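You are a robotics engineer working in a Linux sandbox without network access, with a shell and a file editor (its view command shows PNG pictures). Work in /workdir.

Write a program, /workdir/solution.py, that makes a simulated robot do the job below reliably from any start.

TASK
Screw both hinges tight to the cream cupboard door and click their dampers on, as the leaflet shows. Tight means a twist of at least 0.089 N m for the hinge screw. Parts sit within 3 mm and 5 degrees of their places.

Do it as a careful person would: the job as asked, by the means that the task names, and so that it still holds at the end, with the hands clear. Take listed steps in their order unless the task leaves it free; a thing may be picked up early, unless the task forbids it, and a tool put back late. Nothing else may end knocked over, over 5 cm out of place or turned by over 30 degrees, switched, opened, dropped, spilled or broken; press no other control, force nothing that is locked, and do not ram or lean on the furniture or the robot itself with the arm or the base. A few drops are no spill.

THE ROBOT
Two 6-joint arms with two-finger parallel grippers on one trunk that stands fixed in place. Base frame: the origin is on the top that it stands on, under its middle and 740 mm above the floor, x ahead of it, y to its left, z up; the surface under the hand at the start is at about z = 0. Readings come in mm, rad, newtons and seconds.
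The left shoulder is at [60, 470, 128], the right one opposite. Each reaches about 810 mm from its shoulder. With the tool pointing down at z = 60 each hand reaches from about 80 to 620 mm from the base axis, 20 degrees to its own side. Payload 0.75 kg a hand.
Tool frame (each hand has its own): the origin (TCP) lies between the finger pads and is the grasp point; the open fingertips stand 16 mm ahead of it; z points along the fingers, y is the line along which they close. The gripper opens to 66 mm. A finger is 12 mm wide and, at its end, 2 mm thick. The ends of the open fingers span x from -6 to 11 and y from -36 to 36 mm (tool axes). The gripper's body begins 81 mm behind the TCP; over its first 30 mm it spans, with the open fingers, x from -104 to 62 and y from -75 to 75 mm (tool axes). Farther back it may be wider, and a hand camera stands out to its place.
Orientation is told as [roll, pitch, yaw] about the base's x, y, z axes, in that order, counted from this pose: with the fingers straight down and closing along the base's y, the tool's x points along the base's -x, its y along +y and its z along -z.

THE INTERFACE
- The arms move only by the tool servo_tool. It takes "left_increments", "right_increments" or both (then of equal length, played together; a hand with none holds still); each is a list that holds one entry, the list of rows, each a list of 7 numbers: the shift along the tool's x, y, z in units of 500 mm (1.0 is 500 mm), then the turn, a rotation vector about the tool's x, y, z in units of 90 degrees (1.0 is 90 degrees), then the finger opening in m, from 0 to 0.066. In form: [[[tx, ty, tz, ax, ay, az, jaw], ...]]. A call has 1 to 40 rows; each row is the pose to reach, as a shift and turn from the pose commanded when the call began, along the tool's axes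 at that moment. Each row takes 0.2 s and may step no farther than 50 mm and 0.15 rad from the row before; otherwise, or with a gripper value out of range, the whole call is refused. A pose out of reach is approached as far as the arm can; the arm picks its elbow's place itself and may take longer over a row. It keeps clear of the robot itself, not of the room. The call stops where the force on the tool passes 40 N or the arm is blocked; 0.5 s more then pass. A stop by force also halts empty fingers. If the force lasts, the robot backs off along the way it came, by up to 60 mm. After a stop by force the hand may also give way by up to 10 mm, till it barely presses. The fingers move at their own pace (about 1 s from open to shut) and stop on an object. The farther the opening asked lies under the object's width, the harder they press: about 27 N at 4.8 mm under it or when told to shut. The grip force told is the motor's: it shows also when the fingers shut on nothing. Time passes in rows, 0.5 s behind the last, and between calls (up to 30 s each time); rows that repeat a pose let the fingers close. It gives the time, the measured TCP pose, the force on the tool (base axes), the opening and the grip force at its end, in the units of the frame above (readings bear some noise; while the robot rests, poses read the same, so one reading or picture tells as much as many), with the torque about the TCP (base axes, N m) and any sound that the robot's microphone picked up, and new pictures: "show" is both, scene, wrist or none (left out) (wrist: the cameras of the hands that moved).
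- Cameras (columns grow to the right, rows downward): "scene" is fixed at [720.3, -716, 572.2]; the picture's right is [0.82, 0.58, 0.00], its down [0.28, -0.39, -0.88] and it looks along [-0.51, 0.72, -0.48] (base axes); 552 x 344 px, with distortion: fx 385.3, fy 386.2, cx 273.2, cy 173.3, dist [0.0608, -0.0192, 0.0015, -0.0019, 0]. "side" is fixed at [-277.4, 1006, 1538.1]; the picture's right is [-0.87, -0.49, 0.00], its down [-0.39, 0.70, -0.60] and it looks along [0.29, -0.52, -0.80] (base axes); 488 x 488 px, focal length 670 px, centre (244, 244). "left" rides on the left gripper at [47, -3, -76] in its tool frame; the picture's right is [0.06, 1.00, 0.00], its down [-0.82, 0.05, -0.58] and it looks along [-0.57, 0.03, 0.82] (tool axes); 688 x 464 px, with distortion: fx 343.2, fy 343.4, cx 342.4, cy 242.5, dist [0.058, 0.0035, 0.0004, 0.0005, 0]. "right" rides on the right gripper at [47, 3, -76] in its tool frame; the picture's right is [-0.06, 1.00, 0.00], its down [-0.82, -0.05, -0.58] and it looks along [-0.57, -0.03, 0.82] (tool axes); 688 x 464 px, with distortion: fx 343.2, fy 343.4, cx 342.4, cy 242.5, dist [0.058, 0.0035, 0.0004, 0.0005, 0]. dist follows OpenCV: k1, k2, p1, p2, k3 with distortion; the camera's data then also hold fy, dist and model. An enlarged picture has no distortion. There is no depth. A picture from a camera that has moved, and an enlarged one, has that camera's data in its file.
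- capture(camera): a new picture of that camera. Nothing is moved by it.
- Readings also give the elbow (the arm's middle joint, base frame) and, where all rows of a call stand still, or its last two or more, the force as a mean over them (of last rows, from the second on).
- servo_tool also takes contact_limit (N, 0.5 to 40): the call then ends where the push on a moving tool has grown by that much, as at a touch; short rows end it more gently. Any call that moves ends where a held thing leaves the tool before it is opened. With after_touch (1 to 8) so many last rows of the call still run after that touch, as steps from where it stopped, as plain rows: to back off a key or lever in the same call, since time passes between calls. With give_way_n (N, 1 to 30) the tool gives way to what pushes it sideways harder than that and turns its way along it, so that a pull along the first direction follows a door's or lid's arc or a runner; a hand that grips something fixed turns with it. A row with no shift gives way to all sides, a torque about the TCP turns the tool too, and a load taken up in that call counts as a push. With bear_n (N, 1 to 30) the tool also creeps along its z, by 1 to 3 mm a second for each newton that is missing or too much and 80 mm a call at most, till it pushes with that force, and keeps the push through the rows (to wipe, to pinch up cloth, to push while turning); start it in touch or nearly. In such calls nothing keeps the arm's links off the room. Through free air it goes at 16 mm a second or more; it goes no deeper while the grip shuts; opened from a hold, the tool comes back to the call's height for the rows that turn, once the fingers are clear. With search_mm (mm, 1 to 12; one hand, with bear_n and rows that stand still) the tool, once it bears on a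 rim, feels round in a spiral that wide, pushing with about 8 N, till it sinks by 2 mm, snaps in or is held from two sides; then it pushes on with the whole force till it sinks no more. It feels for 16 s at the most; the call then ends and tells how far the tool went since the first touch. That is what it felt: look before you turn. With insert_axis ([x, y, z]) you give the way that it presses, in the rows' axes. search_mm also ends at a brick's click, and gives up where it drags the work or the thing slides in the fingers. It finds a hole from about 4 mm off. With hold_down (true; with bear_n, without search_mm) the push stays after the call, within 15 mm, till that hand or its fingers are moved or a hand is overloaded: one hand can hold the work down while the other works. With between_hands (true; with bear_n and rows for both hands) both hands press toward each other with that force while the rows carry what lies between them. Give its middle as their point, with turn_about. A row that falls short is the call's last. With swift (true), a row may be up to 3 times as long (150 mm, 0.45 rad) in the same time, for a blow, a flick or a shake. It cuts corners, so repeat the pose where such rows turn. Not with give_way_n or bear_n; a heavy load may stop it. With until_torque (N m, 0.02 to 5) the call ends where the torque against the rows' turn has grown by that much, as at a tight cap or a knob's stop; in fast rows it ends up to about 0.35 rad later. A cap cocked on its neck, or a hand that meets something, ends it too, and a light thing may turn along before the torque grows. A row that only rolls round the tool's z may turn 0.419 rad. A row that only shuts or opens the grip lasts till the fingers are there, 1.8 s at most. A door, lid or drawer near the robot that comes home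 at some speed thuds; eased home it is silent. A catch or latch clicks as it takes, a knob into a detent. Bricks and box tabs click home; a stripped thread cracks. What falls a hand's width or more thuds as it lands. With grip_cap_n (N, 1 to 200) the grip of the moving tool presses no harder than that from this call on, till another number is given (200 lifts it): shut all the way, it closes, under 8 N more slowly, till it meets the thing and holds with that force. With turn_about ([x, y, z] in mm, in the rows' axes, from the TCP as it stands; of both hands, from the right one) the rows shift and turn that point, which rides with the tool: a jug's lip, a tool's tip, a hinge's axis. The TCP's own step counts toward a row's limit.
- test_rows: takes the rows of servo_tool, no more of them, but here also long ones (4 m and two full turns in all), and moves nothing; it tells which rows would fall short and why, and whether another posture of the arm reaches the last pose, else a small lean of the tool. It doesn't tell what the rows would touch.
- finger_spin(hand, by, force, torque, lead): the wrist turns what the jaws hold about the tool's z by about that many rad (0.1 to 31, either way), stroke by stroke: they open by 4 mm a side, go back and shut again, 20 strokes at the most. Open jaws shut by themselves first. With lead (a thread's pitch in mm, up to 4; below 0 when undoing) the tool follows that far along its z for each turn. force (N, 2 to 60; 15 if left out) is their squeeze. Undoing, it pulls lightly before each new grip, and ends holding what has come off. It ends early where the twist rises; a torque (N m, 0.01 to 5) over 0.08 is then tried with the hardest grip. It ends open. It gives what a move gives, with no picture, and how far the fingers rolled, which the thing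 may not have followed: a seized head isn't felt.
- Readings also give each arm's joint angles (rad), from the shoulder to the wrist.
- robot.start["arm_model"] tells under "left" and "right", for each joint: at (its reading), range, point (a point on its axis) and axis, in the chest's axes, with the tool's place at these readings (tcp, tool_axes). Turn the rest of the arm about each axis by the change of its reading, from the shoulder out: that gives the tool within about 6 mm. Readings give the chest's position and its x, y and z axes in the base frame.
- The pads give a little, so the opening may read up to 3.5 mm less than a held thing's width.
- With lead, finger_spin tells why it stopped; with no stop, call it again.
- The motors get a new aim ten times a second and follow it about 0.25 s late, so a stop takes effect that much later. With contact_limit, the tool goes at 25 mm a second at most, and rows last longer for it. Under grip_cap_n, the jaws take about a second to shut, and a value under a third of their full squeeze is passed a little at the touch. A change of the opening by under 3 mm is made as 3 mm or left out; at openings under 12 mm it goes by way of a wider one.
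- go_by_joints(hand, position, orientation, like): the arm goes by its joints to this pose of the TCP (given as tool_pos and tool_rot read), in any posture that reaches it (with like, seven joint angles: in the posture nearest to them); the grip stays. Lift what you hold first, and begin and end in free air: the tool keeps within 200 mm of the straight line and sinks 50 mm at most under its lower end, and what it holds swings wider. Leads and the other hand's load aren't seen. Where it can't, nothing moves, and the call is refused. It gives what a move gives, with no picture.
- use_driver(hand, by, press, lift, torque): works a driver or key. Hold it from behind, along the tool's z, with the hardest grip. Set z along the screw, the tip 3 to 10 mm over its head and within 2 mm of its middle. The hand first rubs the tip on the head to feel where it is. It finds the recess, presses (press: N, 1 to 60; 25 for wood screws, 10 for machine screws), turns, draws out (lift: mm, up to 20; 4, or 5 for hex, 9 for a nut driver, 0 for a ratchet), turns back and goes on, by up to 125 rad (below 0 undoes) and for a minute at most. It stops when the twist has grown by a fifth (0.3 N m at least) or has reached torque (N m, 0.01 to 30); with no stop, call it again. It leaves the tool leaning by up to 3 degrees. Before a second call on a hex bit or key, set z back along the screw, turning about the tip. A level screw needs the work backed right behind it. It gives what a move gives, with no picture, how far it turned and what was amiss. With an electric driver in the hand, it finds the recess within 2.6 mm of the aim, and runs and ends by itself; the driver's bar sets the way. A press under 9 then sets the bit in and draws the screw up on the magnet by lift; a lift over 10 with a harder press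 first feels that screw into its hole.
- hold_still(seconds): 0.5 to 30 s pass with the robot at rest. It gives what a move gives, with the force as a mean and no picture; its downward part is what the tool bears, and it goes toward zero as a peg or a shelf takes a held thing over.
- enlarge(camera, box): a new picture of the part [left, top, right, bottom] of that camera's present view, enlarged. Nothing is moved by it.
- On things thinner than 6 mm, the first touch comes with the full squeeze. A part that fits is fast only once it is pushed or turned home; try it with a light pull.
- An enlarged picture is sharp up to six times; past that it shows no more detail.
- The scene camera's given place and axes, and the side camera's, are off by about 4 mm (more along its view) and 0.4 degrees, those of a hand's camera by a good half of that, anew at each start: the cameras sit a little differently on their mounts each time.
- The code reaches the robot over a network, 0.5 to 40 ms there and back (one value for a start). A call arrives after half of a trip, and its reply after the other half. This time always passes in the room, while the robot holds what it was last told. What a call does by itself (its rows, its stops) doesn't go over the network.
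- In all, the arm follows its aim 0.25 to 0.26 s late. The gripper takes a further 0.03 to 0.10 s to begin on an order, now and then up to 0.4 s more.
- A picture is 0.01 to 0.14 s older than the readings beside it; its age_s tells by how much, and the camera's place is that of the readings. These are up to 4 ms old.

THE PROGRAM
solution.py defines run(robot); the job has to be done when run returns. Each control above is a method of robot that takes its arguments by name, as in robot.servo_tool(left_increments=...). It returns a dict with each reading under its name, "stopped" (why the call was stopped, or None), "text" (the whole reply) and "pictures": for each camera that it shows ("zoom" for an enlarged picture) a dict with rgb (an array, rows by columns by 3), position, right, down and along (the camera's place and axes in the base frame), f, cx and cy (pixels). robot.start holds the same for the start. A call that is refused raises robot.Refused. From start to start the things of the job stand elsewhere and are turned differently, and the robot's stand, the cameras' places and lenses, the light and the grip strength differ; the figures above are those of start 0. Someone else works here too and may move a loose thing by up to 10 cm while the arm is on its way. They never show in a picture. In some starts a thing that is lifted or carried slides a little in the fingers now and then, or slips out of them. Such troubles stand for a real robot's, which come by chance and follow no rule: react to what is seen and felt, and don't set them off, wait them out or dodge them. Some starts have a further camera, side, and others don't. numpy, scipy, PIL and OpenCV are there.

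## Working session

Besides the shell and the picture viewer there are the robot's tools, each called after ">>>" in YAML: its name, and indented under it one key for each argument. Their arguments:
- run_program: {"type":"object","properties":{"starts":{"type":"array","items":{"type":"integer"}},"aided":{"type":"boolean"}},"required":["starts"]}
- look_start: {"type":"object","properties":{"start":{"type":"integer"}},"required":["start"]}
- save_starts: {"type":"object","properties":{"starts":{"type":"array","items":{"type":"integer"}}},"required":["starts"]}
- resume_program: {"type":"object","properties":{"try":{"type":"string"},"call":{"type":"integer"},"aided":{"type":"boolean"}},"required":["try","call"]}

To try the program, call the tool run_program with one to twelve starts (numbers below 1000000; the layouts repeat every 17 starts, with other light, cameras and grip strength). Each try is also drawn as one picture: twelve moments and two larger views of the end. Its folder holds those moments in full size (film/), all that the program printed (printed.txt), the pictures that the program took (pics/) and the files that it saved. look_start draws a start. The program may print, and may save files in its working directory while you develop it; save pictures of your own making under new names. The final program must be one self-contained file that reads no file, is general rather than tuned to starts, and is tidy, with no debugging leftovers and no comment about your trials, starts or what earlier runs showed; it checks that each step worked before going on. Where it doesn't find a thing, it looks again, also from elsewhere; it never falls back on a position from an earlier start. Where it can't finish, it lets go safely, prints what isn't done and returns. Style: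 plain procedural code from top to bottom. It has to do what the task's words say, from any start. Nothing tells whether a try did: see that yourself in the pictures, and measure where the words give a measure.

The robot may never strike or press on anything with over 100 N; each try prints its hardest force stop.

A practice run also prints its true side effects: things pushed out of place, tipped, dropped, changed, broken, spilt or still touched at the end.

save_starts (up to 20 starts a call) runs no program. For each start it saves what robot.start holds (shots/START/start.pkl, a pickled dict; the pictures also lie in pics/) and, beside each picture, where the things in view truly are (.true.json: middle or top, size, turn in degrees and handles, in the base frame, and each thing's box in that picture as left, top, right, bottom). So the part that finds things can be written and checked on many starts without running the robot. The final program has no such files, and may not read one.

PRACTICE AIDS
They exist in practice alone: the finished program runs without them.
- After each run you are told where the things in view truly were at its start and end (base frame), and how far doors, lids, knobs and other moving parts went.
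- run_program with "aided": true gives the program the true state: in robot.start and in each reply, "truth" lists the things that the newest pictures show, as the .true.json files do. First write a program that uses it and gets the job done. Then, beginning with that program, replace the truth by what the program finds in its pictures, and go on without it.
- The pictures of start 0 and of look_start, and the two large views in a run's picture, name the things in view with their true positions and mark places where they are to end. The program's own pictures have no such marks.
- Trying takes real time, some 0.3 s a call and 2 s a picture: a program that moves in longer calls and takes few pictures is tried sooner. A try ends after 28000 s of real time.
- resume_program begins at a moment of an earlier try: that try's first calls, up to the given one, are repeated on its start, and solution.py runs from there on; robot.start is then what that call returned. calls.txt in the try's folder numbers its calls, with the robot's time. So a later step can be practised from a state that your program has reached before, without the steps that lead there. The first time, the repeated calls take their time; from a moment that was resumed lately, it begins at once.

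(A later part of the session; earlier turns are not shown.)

```bash
cd /workdir && cat src/e_room.py src/f_survey.py
```

```text
# ---------------------------------------------------------------- a height map of the bench, and routes over it

CELL = 3.0
CORNER = np.array([-450.0, -720.0, 0.0])
CELLS = grid(np.arange(270), np.arange(480), [0]).reshape(270, 480, 3) * CELL + CORNER
FLOOR = np.where(np.all(abs(CELLS[..., :2]) < DOOR_HALF, -1), DOOR_TOP, 0.0)
LOW = 32.0          # no loose part or batten is higher
TALL = 275.0        # nothing on the bench is higher
PARKED = {1: np.array([0, -0.49, 1.68, 0, 1.65, 0]), -1: np.array([0, -0.7, 2.3, 0, -0.45, 0])}


def cell_of(points):
    index = np.round((np.asarray(points)[..., :2] - CORNER[:2]) / CELL).astype(int)
    return np.clip(index[..., 0], 0, FLOOR.shape[0] - 1), np.clip(index[..., 1], 0, FLOOR.shape[1] - 1)


def disc(centre, radius):
    return norm(CELLS[..., :2] - np.asarray(centre)[:2], axis=-1) < radius


def widened(heights, margin):
    size = 2 * int(round(margin / CELL)) + 1
    return cv2.dilate(heights.astype(np.float32), cv2.getStructuringElement(cv2.MORPH_ELLIPSE, (size, size)))


def footprint(points, margin):
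    mask = np.zeros(FLOOR.shape, np.uint8)
    cv2.fillConvexPoly(mask, cv2.convexHull(np.column_stack(cell_of(points)[::-1]).astype(np.int32)), 1)
    return widened(mask, margin) > 0


def update_heights(job):
    job['heights'] = np.maximum(job['tall'], FLOOR + LOW * job['occupied'])
    job['padded'] = widened(job['heights'], 15)
    job['roomy'] = np.maximum(job['padded'], LOW) + 8
    job['snug'] = np.maximum(job['heights'], LOW) + 3


def shell(x0, x1, y0, y1, z0, z1, spacing=16):
    """Points on the faces of a box."""
    points = grid(*[np.linspace(a, b, int((b - a) / spacing) + 2) for a, b in ((x0, x1), (y0, y1), (z0, z1))])
    return points[np.any((points == [x0, y0, z0]) | (points == [x1, y1, z1]), axis=1)]


HAND_POINTS = np.vstack([shell(-25, 25, -75, 75, -97, -72), shell(41, 62, -12, 12, -93, -70),
                         shell(-118, -40, -23, 23, -136, -92), shell(-36, 36, -36, 36, -235, -100, 30)])


def body_points(arm, q):
    """Points on the hand, on what it holds and, last, on the forearm, when the motors read q."""
    corners = np.hstack([finger_points(arm['jaw'] or arm['width'], sign).reshape(4, 4, 3) for sign in (-1, 1)])
    fingers = [a + (b - a) * t for a, b in zip(corners, corners[1:]) for t in np.arange(5) / 5]
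    load = [] if arm['load'] is None else [apply(arm['held'], arm['load']['hull'])]
    elbow, wrist, tool, _ = chain(arm['side'], q + arm['offset'])
    forearm = np.linspace(wrist, elbow, 8)[:, None] + 36 * grid([-1, 1], [-1, 1], [-1])
    return apply(arm['base'], np.vstack([apply(tool, np.vstack([HAND_POINTS] + fingers + load)), forearm.reshape(-1, 3)]))


def shoulder_of(arm):
    return apply(arm['base'], SHOULDER[arm['side']])


def is_clear(arm, q, heights, others=None):
    """Whether the arm keeps over these heights, and away from its own shoulder and from some other points."""
    points = body_points(arm, q)
    if np.any(points[:, 2] < heights[cell_of(points)]):
        return False
    upper_arm = apply(arm['base'], np.linspace(SHOULDER[arm['side']] - UP * 100, chain(arm['side'], q)[0], 12))
    return cdist(points[:-32:2], upper_arm).min() > 62 and (others is None or cdist(points[::3], others).min() > 45)


def other_points(arm):
    return body_points(arm['other'], arm['other']['q'])[::2]


def lifted(arm, q, height):
    """The joints with the hand raised: straight up if it can be, else by the shoulder alone."""
    tool = tool_at(arm, q)
    straight = joints_for(arm, shifted(tool, UP * height))
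    if within_range(straight) and abs(straight - q).max() < 1.2:
        return straight
    return q - np.array([0, height / max(norm((tool[:3, 3] - shoulder_of(arm))[:2]), 250), 0, 0, 0, 0])


def route(job, arm, goal, heights):
    """The stops of a low way over these heights to the goal's joint readings, or None."""
    others = other_points(arm)

    def open_leg(start, end):
        count = int(abs(end - start).max() / 0.04) + 1
        steps = sorted(np.arange(count + 1) / count, key=lambda t: abs(t - 0.5))
        return all(is_clear(arm, start + (end - start) * t, heights, others) for t in steps)

    if not is_clear(arm, goal, FLOOR - 9, others):
        return None
    ends = [[up for up in (lifted(arm, q, height) for height in (0, 15, 30, 55, 90, 140, 200, 280))
             if within_range(up, 0.0) and open_leg(up, up)] for q in (arm['q'], goal)]
    pairs = sorted(itertools.product(*map(enumerate, ends)), key=lambda pair: pair[0][0] + pair[1][0])
    drawn_back = [np.r_[q[0], PARKED[arm['bent']][1:]] for q in (arm['q'], (arm['q'] + goal) / 2, goal)]
    for via in ([], drawn_back[1:2], drawn_back[::2]):
        for (_, up), (_, over) in pairs:
            stops = [up] + via + [over]
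            if all(open_leg(a, b) for a, b in zip(stops, stops[1:])):
                stops = [arm['q']] + stops + [goal]
                return [b for a, b in zip(stops, stops[1:]) if abs(b - a).max() > 1e-4]
    return None


def travel(robot, job, arm, goal):
    """Takes the arm to these joint readings; the other one makes way. False if there is no way or it was stopped."""
    if not arm['synced']:
        synchronise(robot, arm)
    stops, other = route(job, arm, goal, job['roomy']), arm['other']
    if stops is None and other['load'] is None:
        way_out = route(job, other, PARKED[other['bent']], job['roomy'])
        if way_out and swing(robot, other, way_out):
            stops = route(job, arm, goal, job['roomy'])
    if stops is None:
        stops = route(job, arm, goal, job['snug'])
    return stops is not None and (not stops or swing(robot, arm, stops))


def park(robot, job, arm):
    return abs(arm['q'] - PARKED[arm['bent']]).max() < 0.1 or travel(robot, job, arm, PARKED[arm['bent']])


def effort(arm, q):
    return abs(q - arm['q']) @ [2, 2, 1.5, 1, 1, 0.6]


def leaned(yaw, toward, angle):
    """A tool rotation with the fingers swung from straight down toward a heading."""
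    return turn(np.cross(-UP, level(toward)) * angle) @ attitude(yaw)


def aimed(arm, target, rotation, distance, slant):
    """The tool pose that puts the camera this far from a target, on a line of sight that slants from the fingers."""
    sight = np.array([-np.sin(slant), 0, np.cos(slant)])
    return pose(target - rotation @ (sight * distance + arm['mount'][:3, 3]), rotation)


def viewpoints(job, arm, tools):
    """The joint readings of those tool poses that the arm can take with room to spare."""
    others = other_points(arm)
    for tool in tools:
        q = joints_for(arm, tool)
        if within_range(q, 0.1) and is_clear(arm, q, job['roomy'], others):
            yield q


def in_sight(job, eye, target):
    """Whether no tall thing and no fitted part comes between an eye and a target."""
    line = np.linspace(eye, target + direction(eye - target) * 8, 80)
    return np.all(line[:, 2] > job['tall'][cell_of(line)])


def watch_posts(job, arm, target, distances, tilts, headings=np.arange(36) * np.pi / 18):
    """Joint readings from which the camera sees a target, each with its line of sight.

    The line takes one of the headings; its length and its tilt from the vertical lie within the given ranges.
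    """
    random, others, posts = job['random'], other_points(arm), []
    for _ in range(2500):
        rotation = leaned(random.uniform(-np.pi, np.pi), random.choice(headings), random.uniform(*tilts))
        sight, distance, slant = rotation[:, 2], random.uniform(*distances), random.uniform(0.25, 0.8)
        q = joints_for(arm, aimed(arm, target, rotation @ about_y(slant), distance, slant))
        if (within_range(q, 0.1) and in_sight(job, target - sight * distance, target) and is_clear(arm, q, job['roomy'], others)
                and cdist(target - np.outer(np.arange(50, distance, 8), sight), others).min() > 22):
            posts.append((q, sight))
        if len(posts) > 40:
            break
    return posts
# ---------------------------------------------------------------- getting to know the arms and the bench

SPARSE = (slice(2, None, 5), slice(2, None, 5))
COLOUR_HEIGHTS = {'metal': 5.0, 'orange': 12.0, 'green': 170.0, 'yellow': 150.0}


def chroma(picture):
    """For each pixel how much redder than green and how much greener than blue it is."""
    red, green, blue = np.log(blurred(picture['rgb'], 0.9) + 6).transpose(2, 0, 1)
    return np.dstack([red - green, green - blue])


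def in_view(robot, arm, tool, points):
    """Which points the camera sees past the open fingers with the tool at this pose."""
    camera = tool @ arm['mount']
    pixels = project(robot.start['pictures'][arm['side']], points, camera)
    return ((points - camera[:3, 3]) @ camera[:3, 2] > 40) & (sample(arm['open view'], pixels) > 0.5)


def view_door(robot, arm):
    """Adds the present view of the door to the arm's calibration."""
    picture = look(robot, arm)
    found = locate_camera(picture, len(arm['views']) < 4)
    if found is not None:
        arm['views'].append((arm['q'], *found))
        calibrate(arm)
        face = project(picture, grid(np.linspace(-70, 100, 12), np.linspace(-150, 150, 12), [DOOR_TOP]), found[0])
        arm['creams'].append(np.median(sample(chroma(picture), face[sample(picture['free'], face) > 0.5]), axis=0))


def calibrate_arm(robot, job, arm, count, distances, steepest):
    """Looks at the door from postures that differ as much as they can."""
    random, rim, tools = job['random'], door_edges()[0], []
    for _ in range(2500):
        target = np.array([random.uniform(-130, 0), random.uniform(-130, 130), DOOR_TOP])
        rotation = leaned(*random.uniform(-np.pi, np.pi, 2), random.uniform(0, steepest))
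        tools.append(aimed(arm, target, rotation, random.uniform(*distances), random.uniform(0.1, 0.7)))
    tools = (tool for tool in tools if tool[2, 3] > 70 and in_view(robot, arm, tool, BORES).any()
             and in_view(robot, arm, tool, rim).mean() > 0.45)
    choices, visited = list(itertools.islice(viewpoints(job, arm, tools), 120)), [view[0] for view in arm['views']]
    wanted = len(arm['views']) + count
    for _ in range(2 * count):
        if not choices or len(arm['views']) >= wanted:
            break
        novelty = [min([norm((q - old) * [3, 2, 1.5, 1.5, 1.5, 0.5]) for old in visited] + [9]) - 0.1 * effort(arm, q)
                   for q in choices]
        visited.append(choices.pop(np.argmax(novelty)))
        if travel(robot, job, arm, visited[-1]):
            view_door(robot, arm)


def meet_door(robot, job):
    """Finds the door, which sets the work frame, and gets a first calibration of both arms from high up."""
    arms = list(job['arms'].values())
    for arm in arms:
        arm['open view'] = dress(robot.start['pictures'][arm['side']], arm)['free']
        swing(robot, arm, [lifted(arm, arm['q'], max(330 - tool_now(arm)[2, 3], 15))])
        synchronise(robot, arm)
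        swing(robot, arm, [PARKED[1]])
    for arm in arms:
        for waist in -np.sign(SHOULDER[arm['side']][1]) * np.array([1.0, 0.7, 1.3]):
            place = SHOULDER[arm['side']] * [1, 1, 0] + level(waist) * 410 + UP * 330
            swing(robot, arm, [joints_for(arm, pose(place, attitude(0.8 * waist, -0.05)))])
            door = find_door(look(robot, arm))
            if door is not None:
                break
        swing(robot, arm, [PARKED[1]])
        if door is None:
            return False
        arm['first base'] = inverse(door)
    for arm in arms:
        arm['base'] = arm['first base']
    for arm in arms:
        calibrate_arm(robot, job, arm, 6, (380, 520), 0.7)
        park(robot, job, arm)
    return all(len(arm['views']) >= 3 for arm in arms)


def colour_masks(arm, picture):
    """The pixels that show bare table or door, and those of each colour of the things."""
    red, yellow = (chroma(picture) - np.median(arm['creams'], axis=0)).transpose(2, 0, 1)
    pixels = grid(*map(np.arange, red.shape), [0])[:, 1::-1]
    on_door = np.all(abs(on_plane(picture, pixels, DOOR_TOP)[:, :2]) < DOOR_HALF, axis=1).reshape(red.shape)
    bright = blurred(picture['rgb'][..., 1], 0.9) > 0.82 * cv2.medianBlur(picture['rgb'][..., 1].copy(), 31)
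    cream = (np.hypot(red, 0.7 * yellow) < 0.06) & bright
    yellow = yellow - np.median(np.r_[yellow[(red > 0.14) & (red < 0.42)], 0])        # now counted from the table's
    grey = red < np.maximum(cv2.medianBlur(np.clip(500 * red, 0, 255).astype(np.uint8), 31) / 500 - 0.05, 0.06)
    return {'bare': np.where(on_door, cream, ~grey & (red < 0.45) & (yellow < 0.03 + 0.1 * red)),
            'metal': grey & (red < 0.2) & (yellow < np.where(bright & on_door, 0.01, 0.04)),
            'orange': (red > 0.22) & (yellow > 0.17) & (yellow < 1.5 * red + 0.05),
            'green': (red < -0.15) & (yellow > 0.4 * red + 0.11), 'yellow': (red > 0) & (yellow > 0.3 + 0.7 * red)}


def note_picture(job, arm, picture):
    """Clears the cells of the map that the picture shows bare, and counts the colours over the others."""
    masks, eye = colour_masks(arm, picture), picture['pose'][:3, 3]

    def distances(mask, height):
        """For each cell how far it lies from the mask's edge, inside of it, as a share of the likely error."""
        points = CELLS + np.maximum(FLOOR, height)[..., None] * UP
        pixels, depth = project(picture, points), (points - eye) @ picture['pose'][:3, 2]
        inside = sample(cv2.distanceTransform(mask.astype(np.uint8), cv2.DIST_L2, 3), pixels)
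        seen = (sample(picture['free'], pixels) > 0.9) & (depth > 40) & (norm((CELLS - eye)[..., :2], axis=-1) < 1.3 * eye[2])
        return inside * depth / picture['f'] / (2 + 0.005 * abs(depth)), seen

    inside, seen = distances(masks['bare'] & (picture['free'] > 0.5), 2.0)
    job['occupied'] &= ~(seen & (inside > 1))
    job['sightings'] += seen
    for colour, height in COLOUR_HEIGHTS.items():
        outside, seen = distances(~masks[colour], height)
        job['votes'][colour] += seen * np.where(outside < 1, 1, -1)
    update_heights(job)


def survey(robot, job, arm, wanted):
    """Takes pictures till the wanted cells of the map are known to be bare or have been seen three times."""
    if not wanted.any():
        return
    arm['jaw'] = 66.0
    random, points = job['random'], CELLS[SPARSE]
    tools = (aimed(arm, target, leaned(*random.uniform(-np.pi, np.pi, 2), random.uniform(0, 0.6)),
                   random.uniform(290, 480), random.uniform(0.1, 0.6)) for target in random.choice(CELLS[wanted], 1500))
    choices = list(itertools.islice(viewpoints(job, arm, tools), 200))
    covers = [in_view(robot, arm, tool, points) & (norm((points - tool[:3, 3])[..., :2], axis=-1) < tool[2, 3] + 30)
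              for tool in (tool_at(arm, q) for q in choices)]
    for _ in range(14):
        need = (wanted * job['occupied'] * np.maximum(1 - job['sightings'] / 3, 0) ** 1.5)[SPARSE]
        gains = [need[cells].sum() / (1 + 0.06 * effort(arm, q)) for q, cells in zip(choices, covers)]
        if max(gains, default=0) < 0.005 * wanted[SPARSE].sum() + 1:
            break
        covers.pop(np.argmax(gains))
        if travel(robot, job, arm, choices.pop(np.argmax(gains))):
            note_picture(job, arm, look(robot, arm))


def survey_again(robot, job, wanted):
    """Forgets what lay on these cells, and has each arm look at those on its side."""
    wanted = wanted & job['bench']
    job['occupied'] |= wanted
    job['tried'] &= ~wanted
    for counts in [job['sightings'], *job['votes'].values()]:
        counts[wanted] = 0
    update_heights(job)
    for arm in job['arms'].values():
        other = arm['other']
        nearer = norm(CELLS - shoulder_of(arm), axis=-1) < norm(CELLS - shoulder_of(other), axis=-1) + 80
        if (nearer & wanted & job['occupied'] & (job['sightings'] < 2)).sum() > 200 and park(robot, job, other):
            survey(robot, job, arm, wanted & nearer)


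def strongest(weights, size):
    """Where a patch of this size holds the most weight."""
    score = cv2.blur(weights.astype(np.float32), (int(size / CELL) | 1,) * 2)
    return CELLS[np.unravel_index(score.argmax(), score.shape)]


def map_tall_things(job):
    """Takes wide things for tall ones, save for the arms' own feet, and guesses where the electric driver stands."""
    occupied = job['occupied'] & (FLOOR == 0)
    wide = occupied & (widened(widened(~occupied, 36) == 0, 48) > 0)
    job['tall'] = TALL * wide
    for arm in job['arms'].values():
        job['tall'][disc(shoulder_of(arm), 190)] = 0
        job['tall'][disc(shoulder_of(arm), 70)] = 200
        job['tall'][disc(arm['base'][:3, 3], 60)] = 80
        job['tall'][disc(arm['base'][:3, 3], 38)] = 1000
        job['bench'] &= ~disc(shoulder_of(arm), 120)
    green = strongest(job['votes']['green'] * occupied, 30)
    yellow = strongest(job['votes']['yellow'] * occupied * disc(green, 130), 18)
    job['driver'] = pose(green + UP * STANDING, about_z(heading(yellow - green) + np.pi / 2))
    door_rims = (widened(FLOOR, 10) > 0) & (widened(FLOOR == 0, 10) > 0) | disc(BORES[0], 31) | disc(BORES[1], 31)
    job['occupied'] &= ~door_rims
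    job['bench'] &= (job['tall'] == 0) & ~wide & ~door_rims
    update_heights(job)


def map_tool_block(job, driver_height):
    """Enters the tool block in the map, with the electric driver and the hand driver that stands to its right."""
    block = footprint(apply(job['driver'], grid([-35, 35], [-138, 52], [0])), 6)
    job['tall'] = np.where(block, BLOCK_TOP + 2, job['tall'] * (widened(block, 45) == 0))
    job['tall'][disc(apply(job['driver'], [0, -85, 0]), 24)] = 200
    job['tall'][disc(job['driver'][:3, 3], 34)] = driver_height
    job['bench'] &= ~block
    update_heights(job)


def locate_driver(robot, job):
    """Looks for the electric driver round where it is thought to stand. False if it doesn't show."""
    arm, target = job['arms']['right'], job['driver'][:3, 3] + UP * 30
    arm['jaw'] = 66.0
    set_calibration(arm, arm['fit'])
    frames = [job['driver'] @ pose(rotation=about_z(step * 0.15)) for step in range(-4, 5)]
    for q, _ in watch_posts(dict(job, tall=FLOOR), arm, target, (260, 340), (0.3, 0.8))[:4]:
        if travel(robot, job, arm, q):
            frame = match(green_only(look(robot, arm)), handle_model, frames, 110, 2.0, [8, 8, 0.3, 0, 0, 0.15], lying=True)
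            if frame is not None:
                job['driver'] = frame
                map_tool_block(job, 230)
                return True
    return False


def new_job(robot):
    job = dict(arms=new_arms(robot.start), random=np.random.default_rng(1),
               tall=np.full(FLOOR.shape, TALL), occupied=np.ones(FLOOR.shape, bool), sightings=np.zeros(FLOOR.shape),
               tried=np.zeros(FLOOR.shape, bool), votes={colour: np.zeros(FLOOR.shape) for colour in COLOUR_HEIGHTS})
    update_heights(job)
    return job


def get_ready(robot, job):
    """Calibrates the arms and maps the bench."""
    if not meet_door(robot, job):
        return False
    left, right = job['arms'].values()
    ahead, aside, _ = np.moveaxis(apply(inverse(left['base']), CELLS), -1, 0)
    job['bench'] = ((ahead > 30) & (ahead < 720) & (abs(aside) < 620)
                    & (disc(shoulder_of(left), 680) | disc(shoulder_of(right), 680) | (FLOOR > 0)))
    survey_again(robot, job, job['bench'])
    map_tall_things(job)
    park(robot, job, left)
    locate_driver(robot, job)
    for arm in (right, left):
        park(robot, job, arm['other'])
        calibrate_arm(robot, job, arm, 9, (170, 300), 0.85)
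    return True
```

```bash
cd /workdir && cat src/g_find.py src/h_handle.py
```

```text
# ---------------------------------------------------------------- the kinds of parts, and finding them

LYING_SCREW = about_y(np.radians(-81))


def screw_grip(pitch):
    """The tool's pose on the head of a lying screw, with the fingertips just on the table."""
    return pose([0, 0, 1.4], LYING_SCREW.T @ attitude(np.pi, pitch)) @ pose([-1, 0, -11.8 - 2.6 * abs(pitch)])


def side_grips(point, pitches):
    return [pose(point, attitude(yaw, pitch)) for pitch in pitches for yaw in (np.pi, 0)]


def probes(*radii):
    """The offsets at which a place is tried, the likeliest first."""
    return np.vstack([np.zeros((1, 3))] + [ring([0, 0, 0], radius, 6)[0][[0, 3, 1, 4, 2, 5]] for radius in radii])


def slips(pivot, pitches, skews=(0,)):
    """The ways in which a part may have turned in the fingers, about its own axes."""
    return [swivelled(pose(), pivot, turn([skew, pitch, 0])) for pitch in pitches for skew in skews]


def kind_of_part(**traits):
    return dict(traits, hull=np.vstack([shell(*box) for box in traits['boxes']]))


# For each kind: its shape and how it rests; the grain of its fit; its grips, the best first; its width in the fingers and
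# their opening; how it may shift in them; how far over its place it is lined up, and how exactly.
HINGE = kind_of_part(
    name='hinge', model=hinge_model, colour='metal', size=108, patch=60, grain=2.0,
    boxes=[(-18, 19, -32, 32, -2, 0), (-16, 16, -16, 16, -14, -2), (-88, -9, -8, 8, 2, HINGE_ARM_TOP)],
    rests=[pose([0, 0, 17], about_y(-0.21)), pose([0, 0, 14])], wobble=[2, 0.05, 0.08],
    grips=side_grips([-35, 0, 17], (0, 0.3, -0.3, 0.55, -0.55)), width=16.2, opening=38, touch=0,
    slips=slips([-35, 0, 7], (0, -0.12, 0.12, -0.25, 0.25)), slack=[3, 0.6, 3, 0.015, 0.1, 0.015],
    nose=[0, 0, -14], turns=[0], lead_in=14, accuracy=0.6)
SCREW = kind_of_part(
    name='screw', model=screw_model, colour='metal', size=20, patch=15, grain=0.6,
    boxes=[(-4, 4, -4, 4, -SCREW_LENGTH, HEAD_HEIGHT)],
    rests=[pose([0, 0, 4.4], LYING_SCREW)], wobble=[0.4, 0.08, 0.08],
    grips=[screw_grip(pitch) for pitch in (0.66, 0.61, 0.56, 0.3, 0, -0.3)], width=7.9, opening=20, touch=3,
    slips=slips([0, 0, 2], [0], (0, -0.08, 0.08, -0.16, 0.16, -0.24, 0.24)), slack=[0.7, 0.7, 0.5, 0.1, 0.02, 0.1],
    nose=[0, 0, -SCREW_LENGTH], turns=np.arange(36) * np.pi / 18, lead_in=9.5, accuracy=0.3)
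DAMPER = kind_of_part(
    name='damper', model=damper_model, colour='orange', size=56, patch=27, grain=1.2,
    boxes=[(-21, 34, -11, 11, 0, DAMPER_TOP)], rests=[pose()], wobble=[0.8, 0.02, 0.02],
    grips=side_grips([0, 0, 21], (0, 0.25, -0.25, 0.5, -0.5)), width=22.3, opening=42, touch=0,
    slips=slips([0, 0, 11], (0, -0.12, 0.12, -0.25, 0.25)), slack=[3, 0.6, 2, 0.015, 0.08, 0.015],
    nose=[0, 0, 0], turns=[0], lead_in=10, accuracy=0.5)


def resting(place, yaw, rest):
    return pose(place * [1, 1, 0] + UP * FLOOR[cell_of(place)], about_z(yaw)) @ rest


def middle_of(kind, frame):
    return apply(frame, (kind['hull'].min(0) + kind['hull'].max(0)) / 2)


def lying_spread(kind):
    return [5, 5, *kind['wobble'], 0.15]


def hint(job, kind):
    """The likeliest place on the map for a loose part of this kind that has not been tried, or None."""
    seen = np.clip(job['votes'][kind['colour']] / 2, 0, 1) * job['occupied'] * job['bench']
    size = int(kind['patch'] / CELL) | 1
    alone = 1 - cv2.blur(job['occupied'].astype(np.float32), (3 * size, 3 * size))
    score = cv2.blur(seen.astype(np.float32), (size, size)) * alone * ~job['tried']
    return CELLS[np.unravel_index(score.argmax(), score.shape)] if score.max() > 0.08 else None


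def inspect(robot, job, kind, place, radius):
    """Looks from above for a part that lies within a radius of a place. Gives its pose, or None."""
    target = resting(place, 0, pose([0, 0, 8]))[:3, 3]
    near = 140 + kind['size'] + radius / 2
    frames = [resting(place, yaw, rest) for yaw in np.arange(0, 2 * np.pi, 6 * kind['grain'] / kind['size']) for rest in kind['rests']]
    for arm in sorted(job['arms'].values(), key=lambda arm: norm(shoulder_of(arm) - target)):
        arm['jaw'] = 66.0
        set_calibration(arm, arm['fit'])
        park(robot, job, arm['other'])
        posts = watch_posts(job, arm, target, (near, near + 30), (0, 0.3)) or watch_posts(job, arm, target, (near, near + 90), (0, 0.7))
        if posts and travel(robot, job, arm, min((q for q, _ in posts), key=lambda q: effort(arm, q))):
            picture = zoom(robot, arm, target, radius + 0.7 * kind['size'])
            return match(picture, kind['model'], frames, radius, kind['grain'], lying_spread(kind), lying=True)
    return None


def find_part(robot, job, kind):
    """The pose of a loose part of this kind. The bench is surveyed anew when the map's hints run out."""
    for attempt in range(3):
        if attempt:
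            survey_again(robot, job, job['bench'])
        for _ in range(8):
            place = hint(job, kind)
            if place is None:
                break
            job['tried'] |= disc(place, kind['patch'])
            frame = inspect(robot, job, kind, place, 8 + 0.4 * kind['size'])
            if frame is not None and job['bench'][cell_of(apply(frame, kind['hull']))].any():
                return frame
    return None


def mark(job, kind, frame, there):
    """Enters a loose part in the map, or wipes its colour from it."""
    cells = footprint(apply(frame, kind['hull']), 5 if there else 12)
    job['votes'][kind['colour']][cells] = 3 * there
    job['occupied'] |= cells & there
    update_heights(job)


def mark_fitted(job, kind, frame):
    for box in kind['boxes']:
        corners = apply(frame, shell(*box))
        job['tall'] = np.maximum(job['tall'], footprint(corners, 3) * corners[:, 2].max())
    cells = footprint(apply(frame, kind['hull']), 6)
    job['occupied'] &= ~cells
    job['bench'] &= ~cells
    update_heights(job)
# ---------------------------------------------------------------- choosing grips

APPROACH = 40.0         # the height over a grip from which a hand looks at it


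def crowding(job, arm, tool, jaw):
    """How awkward this pose is for the hand, by its joints and the things about; infinite if it can't be taken."""
    q, raised = joints_for(arm, tool), joints_for(arm, shifted(tool, UP * APPROACH))
    if not (within_range(q, 0.09) and within_range(raised, 0.06)) or abs(q - raised).max() > 0.6:
        return np.inf
    hand = dict(arm, jaw=jaw, load=None)
    points = body_points(hand, q)
    finger_ends = norm(points - tool[:3, 3], axis=1) < jaw / 2 + 25
    depths = job['heights'][cell_of(points)] - points[:, 2]
    if depths[~finger_ends].max() > -3 or not is_clear(hand, q, np.maximum(job['tall'], FLOOR) - 3):
        return np.inf
    near_misses = np.clip(job['padded'][cell_of(points)] + 6 - points[:, 2], 0, 10)[~finger_ends]
    limits = np.r_[q - LOWEST, HIGHEST - q, abs(q[4]) - 0.2]
    return (0.01 * np.maximum(depths[finger_ends], 0).sum() + 0.02 * near_misses.sum() + 20 * np.maximum(0.3 - limits, 0).sum()
            + 0.3 * abs(q[3]) + sum(6 * np.exp(-(norm(q - failure) / 0.25) ** 2) for failure in arm['failures']))


def best_place(job, arm, kind, grip, slot):
    """The cost and pose of the easiest way in which the arm can set a part into a slot with this grip."""
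    ways = [(np.inf, None)]
    for place in (slot @ pose(rotation=about_z(angle)) for angle in kind['turns']):
        eye = apply(place @ grip, arm['mount'][:3, 3]) + UP * kind['lead_in']
        if kind is not SCREW or eye[2] > slot[2, 3] + 18 and in_sight(job, eye, apply(slot, SCREW_HOLE)):
            toward_other = direction((eye - place[:3, 3])[:2]) @ direction((shoulder_of(arm['other']) - place[:3, 3])[:2])
            ways.append((crowding(job, arm, place @ grip, kind['opening']) + (kind is SCREW) * 10 * max(toward_other - 0.7, 0), place))
    return min(ways, key=lambda way: way[0])


def list_ways(job, kind, slots):
    """For each arm and grip that can fill one of the slots, the earlier the better: cost, arm, grip and slot."""
    ways = []
    for arm, (rank, grip) in itertools.product(job['arms'].values(), enumerate(kind['grips'])):
        costs = [best_place(job, arm, kind, grip, slot)[0] + 0.7 * rank + 10 * order for order, slot in enumerate(slots)]
        if min(costs) < np.inf:
            ways.append((min(costs), arm, grip, int(np.argmin(costs))))
    return ways


def direct_way(job, kind, frame, ways):
    """The cheapest of the ways for a part that lies at this pose."""
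    ways = [(cost + crowding(job, arm, frame @ grip, kind['opening']), arm, grip, slot) for cost, arm, grip, slot in ways]
    return min([(np.inf, None, None, None)] + ways, key=lambda way: way[0])


def relay_way(job, kind, frame, takers, ways):
    """Cost, arm, grip and a free spot where one of the takers can lay the part down so that it can be fitted from there."""
    free = job['bench'] & (widened(job['occupied'] | ~job['bench'], 18 + kind['size'] / 10) == 0)
    cells, best = CELLS[free], (np.inf, None, None, None)
    nearness = np.exp(-norm(cells - middle_of(kind, frame), axis=1) / (3 * kind['size'] + 60))
    found = 0
    for place in job['random'].choice(cells, 1500, p=nearness / nearness.sum()) if len(cells) and takers else []:
        spot = resting(place, job['random'].uniform(-np.pi, np.pi), kind['rests'][0])
        if not free[cell_of(apply(spot, kind['hull']))].all():
            continue
        cost = direct_way(job, kind, spot, ways)[0] + norm((spot - frame)[:3, 3]) / 100 + FLOOR[cell_of(place)] / 9
        for first_cost, arm, grip in takers if cost < np.inf else []:
            total = cost + first_cost + crowding(job, arm, spot @ grip, kind['opening'])
            best = min(best, (total, arm, grip, spot), key=lambda way: way[0])
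        found += cost < np.inf and best[0] < np.inf
        if found > 40:
            break
    return best


def choose_way(job, kind, frame, ways):
    """The arm and grip for a loose part, and the slot that it goes to; no slot if it has to be laid down first."""
    cost, arm, grip, index = direct_way(job, kind, frame, ways)
    if cost < min([way[0] for way in ways] + [np.inf]) + 6:
        return arm, grip, index
    takers = [(crowding(job, taker, frame @ hold, kind['opening']) + 0.3 * rank, taker, hold)
              for taker in job['arms'].values() for rank, hold in enumerate(kind['grips'])]
    relay = relay_way(job, kind, frame, [taker for taker in takers if taker[0] < np.inf], ways)
    return (arm, grip, index) if cost <= relay[0] + 1 else (relay[1], relay[2], None)


# ---------------------------------------------------------------- picking up and laying down


def holding(arm):
    return arm['load'] is not None and abs(arm['width'] - arm['load']['width']) < 1.5 + 0.08 * arm['load']['width']


def load_now(arm):
    return tool_now(arm) @ arm['held']


def find_load(picture, arm, model):
    """Measures in a picture of the hand's own camera how the load sits in the fingers. False if it doesn't show."""
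    kind, frame = arm['load'], load_now(arm)
    if kind is SCREW and picture is not None:
        picture = roughened(picture, frame[:3, 3])
    found = match(picture, model, [frame @ slip for slip in kind['slips']], 6, 0.5 * kind['grain'], kind['slack'], tool_now(arm)[:3, :3])
    if found is not None:
        arm['held'] = inverse(tool_now(arm)) @ (aligned(found[:3, 3], found[:3, 2], frame) if kind is SCREW else found)
    return found is not None


def check_grip(robot, arm):
    kind = arm['load']
    return holding(arm) and find_load(zoom(robot, arm, middle_of(kind, load_now(arm)), 0.55 * kind['size'] + 4), arm, kind['model'])


def let_go(robot, arm, height=APPROACH):
    """Opens the fingers without a jerk and takes the hand up and away."""
    opening, arm['load'], arm['weight'] = arm['load']['opening'], None, 0.0
    relax(robot, arm)
    set_jaw(robot, arm, opening)
    rise(robot, arm, height, 8)
    set_jaw(robot, arm, 66)


def approach(robot, job, arm, kind, frame, grip):
    """Takes the open hand over a part that was seen at this pose. Gives its pose as seen from there, or None."""
    arm['jaw'] = 66.0
    set_calibration(arm, arm['fit'])
    if not travel(robot, job, arm, joints_for(arm, shifted(frame @ grip, UP * APPROACH))):
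        return None
    middle = middle_of(kind, frame)
    frames = [swivelled(pose(), middle, about_z(step * 6 * kind['grain'] / kind['size'])) @ frame for step in range(-4, 5)]
    return match(zoom(robot, arm, middle, 0.55 * kind['size'] + 12), kind['model'], frames, 12, 0.7 * kind['grain'], lying_spread(kind), lying=True)


def pick(robot, job, arm, kind, frame, grip):
    """Takes up the part under the hand. False if the grip fails."""
    arm['jaw'], above = kind['opening'], 6 + kind['lead_in'] / 2
    plunge = hover(robot, arm, shifted(frame @ grip, UP * above), [0, 0, 12], 0.4 + kind['accuracy'], above + kind['touch'])
    arm['load'], arm['held'], arm['heard'] = kind, inverse(grip), ''
    if plunge and play(robot, arm, plunge):
        set_jaw(robot, arm, 0)
    if not holding(arm):
        let_go(robot, arm)
        return False
    mark(job, kind, frame, False)
    rise(robot, arm, 28, 6)
    check_grip(robot, arm)
    return True


def carry(robot, job, arm, place):
    """Takes the load to a pose and measures its grip there."""
    return holding(arm) and travel(robot, job, arm, joints_for(arm, place @ inverse(arm['held']))) and check_grip(robot, arm)


def lay_down(robot, job, arm, ways):
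    """Lays the load on a free spot from which it can be fitted. Gives its pose there, or None if it was lost."""
    kind, spot = arm['load'], None
    for _ in range(4):
        if holding(arm):
            spot = relay_way(job, kind, load_now(arm), [(0, arm, inverse(arm['held']))], ways)[3]
        if spot is not None and holding(arm):
            carry(robot, job, arm, shifted(spot, UP * 25))
            if norm(gap(spot, load_now(arm))[:2]) < 20 + 0.2 * kind['size']:
                break
        spot = None
    if holding(arm):
        if spot is None or not within_range(joints_for(arm, spot @ inverse(arm['held'])), 0.0):
            points = body_points(arm, arm['q'])
            spot = shifted(load_now(arm), -UP * (points[:, 2] - np.maximum(FLOOR, job['tall'])[cell_of(points)]).min())
        slide(robot, arm, shifted(spot @ inverse(arm['held']), -UP * 2.5), 6)
    placed = holding(arm)
    let_go(robot, arm, APPROACH if placed else 5)
    if placed:
        mark(job, kind, spot, True)
    return spot if placed else None


# ---------------------------------------------------------------- fitting parts

FINGERTIPS = np.array([2.0, 0.0, 16.0])
DAMPER_ON_HINGE = pose([SOCKET, 0, 10.8])
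SCREW_HOLE = np.array([0, 0, -9.8])         # the hole in the flange, from under the head of a screw that stands in it


def line_up(robot, arm, place, depth):
    """Holds the load's nose right over where it is at this place. Gives the aims that take it that much deeper, or None."""
    kind = arm['load']
    goal = shifted(place, UP * kind['lead_in']) @ inverse(arm['held'])
    return hover(robot, arm, goal, apply(arm['held'], kind['nose']), kind['accuracy'], kind['lead_in'] + depth)


def nose_miss(arm, place):
    return apply(load_now(arm), arm['load']['nose']) - apply(place, arm['load']['nose'])


def press_till_snap(robot, arm, point, forces):
    """Pushes a point of the tool down harder and harder till something is heard to snap in."""
    aim = arm['aim']
    for force in forces:
        if 'snap' in arm['heard'] or not play(robot, arm, [aim + strain(arm, arm['q'], -UP * f, point) for f in (force - 2, force, force)]):
            break
    return 'snap' in arm['heard']


def bring_over(robot, job, arm, slot):
    """Carries the load to a little over a slot. Gives the pose that it is to take there, or None."""
    cost, place = best_place(job, arm, arm['load'], inverse(arm['held']), slot)
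    return place if cost < np.inf and carry(robot, job, arm, shifted(place, UP * (16 + arm['load']['lead_in']))) else None


def set_in(robot, job, arm, slot, forces):
    """Lowers the load into a slot, a little off the middle if it stays out. The fingers stay shut."""
    kind = arm['load']
    for offset in probes(1.3):
        for _ in range(3):
            if crowding(job, arm, slot @ inverse(arm['held']), kind['opening']) == np.inf:
                return False
            plunge, before = line_up(robot, arm, shifted(slot, offset), 3.5), nose_miss(arm, slot)
            if not plunge or not check_grip(robot, arm):
                return False
            if norm(nose_miss(arm, slot) - before) < 2 * kind['accuracy']:
                break
        play(robot, arm, plunge)
        if press_till_snap(robot, arm, apply(arm['held'], kind['nose']), forces) or holding(arm) and nose_miss(arm, slot)[2] < 2.8:
            return True
        rise(robot, arm, kind['lead_in'], 5)
        if not check_grip(robot, arm):
            return False
    return False


def seen_near(robot, arm, kind, slot):
    """The pose of a part at or near its slot, as the hand over it sees it, or None."""
    picture = zoom(robot, arm, middle_of(kind, slot), 0.55 * kind['size'] + 10)
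    return match(picture, kind['model'], [slot], 6, 0.6 * kind['grain'], [2, 2, 2, 0.06, 0.06, 0.06])


def is_in(frame, slot):
    return frame is not None and norm(gap(slot, frame)[:3]) < 3 and norm(gap(slot, frame)[3:]) < 0.07


def fit_hinge(robot, job, arm, slot):
    """Sets the held hinge into its bore and lets go. True if it then lies flat in it."""
    if bring_over(robot, job, arm, slot) is None or not set_in(robot, job, arm, slot, []):
        return False
    let_go(robot, arm)
    return is_in(seen_near(robot, arm, HINGE, slot), slot)


def post_watcher(robot, job, watcher, target, first_eye):
    """Takes a hand to where its camera sees a target from low down, across the line of sight of a first eye."""
    first = heading(target - first_eye)
    set_calibration(watcher, watcher['fit'])
    posts = watch_posts(job, watcher, target, (160, 280), (0.7, 1.2), first + np.outer([-1, 1], np.arange(0.7, 2.5, 0.1)).ravel())
    posts.sort(key=lambda post: 0.02 * effort(watcher, post[0]) + 0.5 * abs(post[1][2]) - abs(np.sin(heading(post[1]) - first)))
    return any(travel(robot, job, watcher, q) for q, _ in posts[:4])


def sight_screw(robot, arm, hole):
    """Measures the held screw against its hole in the pictures of both hands. Gives the hand that fails to show them, or None."""
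    watcher = arm['other']
    own, side = (zoom(robot, viewer, hole[:3, 3] + UP * 9, 19) for viewer in (arm, watcher))
    if not register(own, arm, screw_hole_model, hole, 4, 0.3) or not find_load(own, arm, screw_model):
        return arm
    if not register(side, watcher, screw_hole_model, hole, 4, 0.3):
        return watcher
    frame, side = load_now(arm), without_fingers(roughened(side, hole[:3, 3]), arm)
    frames = [swivelled(frame, [0, 0, -8], about_y(pitch)) for pitch in np.arange(-6, 7) * 0.08]
    again = match(side, shank_model, frames, 6, 0.3, [1, 1, 1, 0.05, 0.05, 0.05])
    if again is None:
        return watcher
    arm['held'] = inverse(tool_now(arm)) @ placed_by_two_views(side, again, own, frame, -SCREW_LENGTH)
    return None


def push_screw_in(robot, job, arm, place):
    """Lines the held screw up with its hole and pushes it in. False if the hand has to go about it in another way."""
    hole, blind, misses = pose(apply(place, SCREW_HOLE)), arm['other'], 0
    for attempt in range(10):
        if misses > 2 or not holding(arm) or crowding(job, arm, place @ inverse(arm['held']), SCREW['opening']) == np.inf:
            break
        if blind is arm['other'] and not post_watcher(robot, job, blind, hole[:3, 3], camera_now(arm)[:3, 3]):
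            break
        plunge = line_up(robot, arm, place, 3)
        if not plunge:
            break
        blind = sight_screw(robot, arm, hole)
        misses += blind is not None
        if blind is None and norm(nose_miss(arm, place)[:2]) < 0.45 + 0.05 * attempt and load_now(arm)[2, 2] > np.cos(0.1):
            play(robot, arm, plunge)
            if holding(arm) and find_load(zoom(robot, arm, place[:3, 3], 15), arm, started_model):
                miss = gap(load_now(arm), place)
                if miss[2] < 1.4 and norm(miss[:2]) < 2:
                    return True
            rise(robot, arm, SCREW['lead_in'] + 3, 5)
            check_grip(robot, arm)
    rise(robot, arm, 12, 5)
    return False


def start_screw(robot, job, arm, slot):
    """Stands the held screw in its hole while the other hand watches, and lets go. True if it stays standing."""
    for _ in range(3):
        place = bring_over(robot, job, arm, slot) if park(robot, job, arm['other']) else None
        if place is None:
            break
        if push_screw_in(robot, job, arm, place):
            let_go(robot, arm)
            picture = zoom(robot, arm['other'], slot[:3, 3], 15)
            frame = match(picture and roughened(picture, slot[:3, 3]), started_model, [slot], 3, 0.3, [1, 1, 1, 0.1, 0.1, 0.1])
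            return frame is not None and frame[2, 2] > np.cos(0.2)
        arm['failures'].append(joints_for(arm, place @ inverse(arm['held'])))
    return False


def click_damper_on(robot, job, arm, slot):
    """Presses the held damper onto its hinge, with the fingertips if the grip can't push hard enough. True if it snaps in."""
    hinge, arm['heard'] = slot @ inverse(DAMPER_ON_HINGE), ''
    if bring_over(robot, job, arm, slot) is None:
        return False
    register(zoom(robot, arm, middle_of(HINGE, hinge), 65), arm, hinge_model, hinge, 5, 1.0)
    if not set_in(robot, job, arm, slot, (6, 10, 14, 18)):
        return False
    grip = slot @ inverse(arm['held'])
    let_go(robot, arm)
    if 'snap' not in arm['heard'] and is_in(seen_near(robot, arm, DAMPER, slot), slot):
        set_jaw(robot, arm, 10)
        on_top = pose(apply(slot, UP * DAMPER_TOP), grip[:3, :3]) @ pose(-FINGERTIPS)
        plunge = hover(robot, arm, shifted(on_top, UP * 8), FINGERTIPS, 1.0, 9)
        if plunge and play(robot, arm, plunge):
            press_till_snap(robot, arm, FINGERTIPS, (8, 14, 20, 25, 30))
        rise(robot, arm, APPROACH, 8)
        set_jaw(robot, arm, 66)
    return 'snap' in arm['heard'] and is_in(seen_near(robot, arm, DAMPER, slot), slot)


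def find_again(robot, job, kind, place):
    """The pose of a part that was last known to be near this place. Without it, the map is renewed round the place."""
    frame = inspect(robot, job, kind, place, 16 + 0.4 * kind['size'])
    if frame is None:
        survey_again(robot, job, disc(place, 130 + kind['size'] / 2))
    return frame


def install(robot, job, kind, slots, fit):
    """Fills the slots with loose parts of a kind. Gives the slots that stay empty."""
    slots, frame = list(slots), None
    job['tried'][:] = False
    for _ in range(7 * len(slots) + 6):
        frame = find_part(robot, job, kind) if slots and frame is None else frame
        if frame is None:
            break
        ways = list_ways(job, kind, slots)
        arm, grip, index = choose_way(job, kind, frame, ways)
        if arm is None:
            frame = None
            continue
        park(robot, job, arm['other'])
        seen = approach(robot, job, arm, kind, frame, grip)
        if seen is not None and crowding(job, arm, seen @ grip, kind['opening']) == np.inf:
            frame = seen
        elif seen is None or not pick(robot, job, arm, kind, seen, grip):
            arm['failures'].append(joints_for(arm, frame @ grip))
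            frame = find_again(robot, job, kind, middle_of(kind, frame))
        elif index is not None and fit(robot, job, arm, slots[index]):
            mark_fitted(job, kind, slots.pop(index))
            frame = None
        else:
            frame = lay_down(robot, job, arm, ways) if arm['load'] else None
            if frame is None:
                frame = find_again(robot, job, kind, middle_of(kind, load_now(arm)))
    return slots
```

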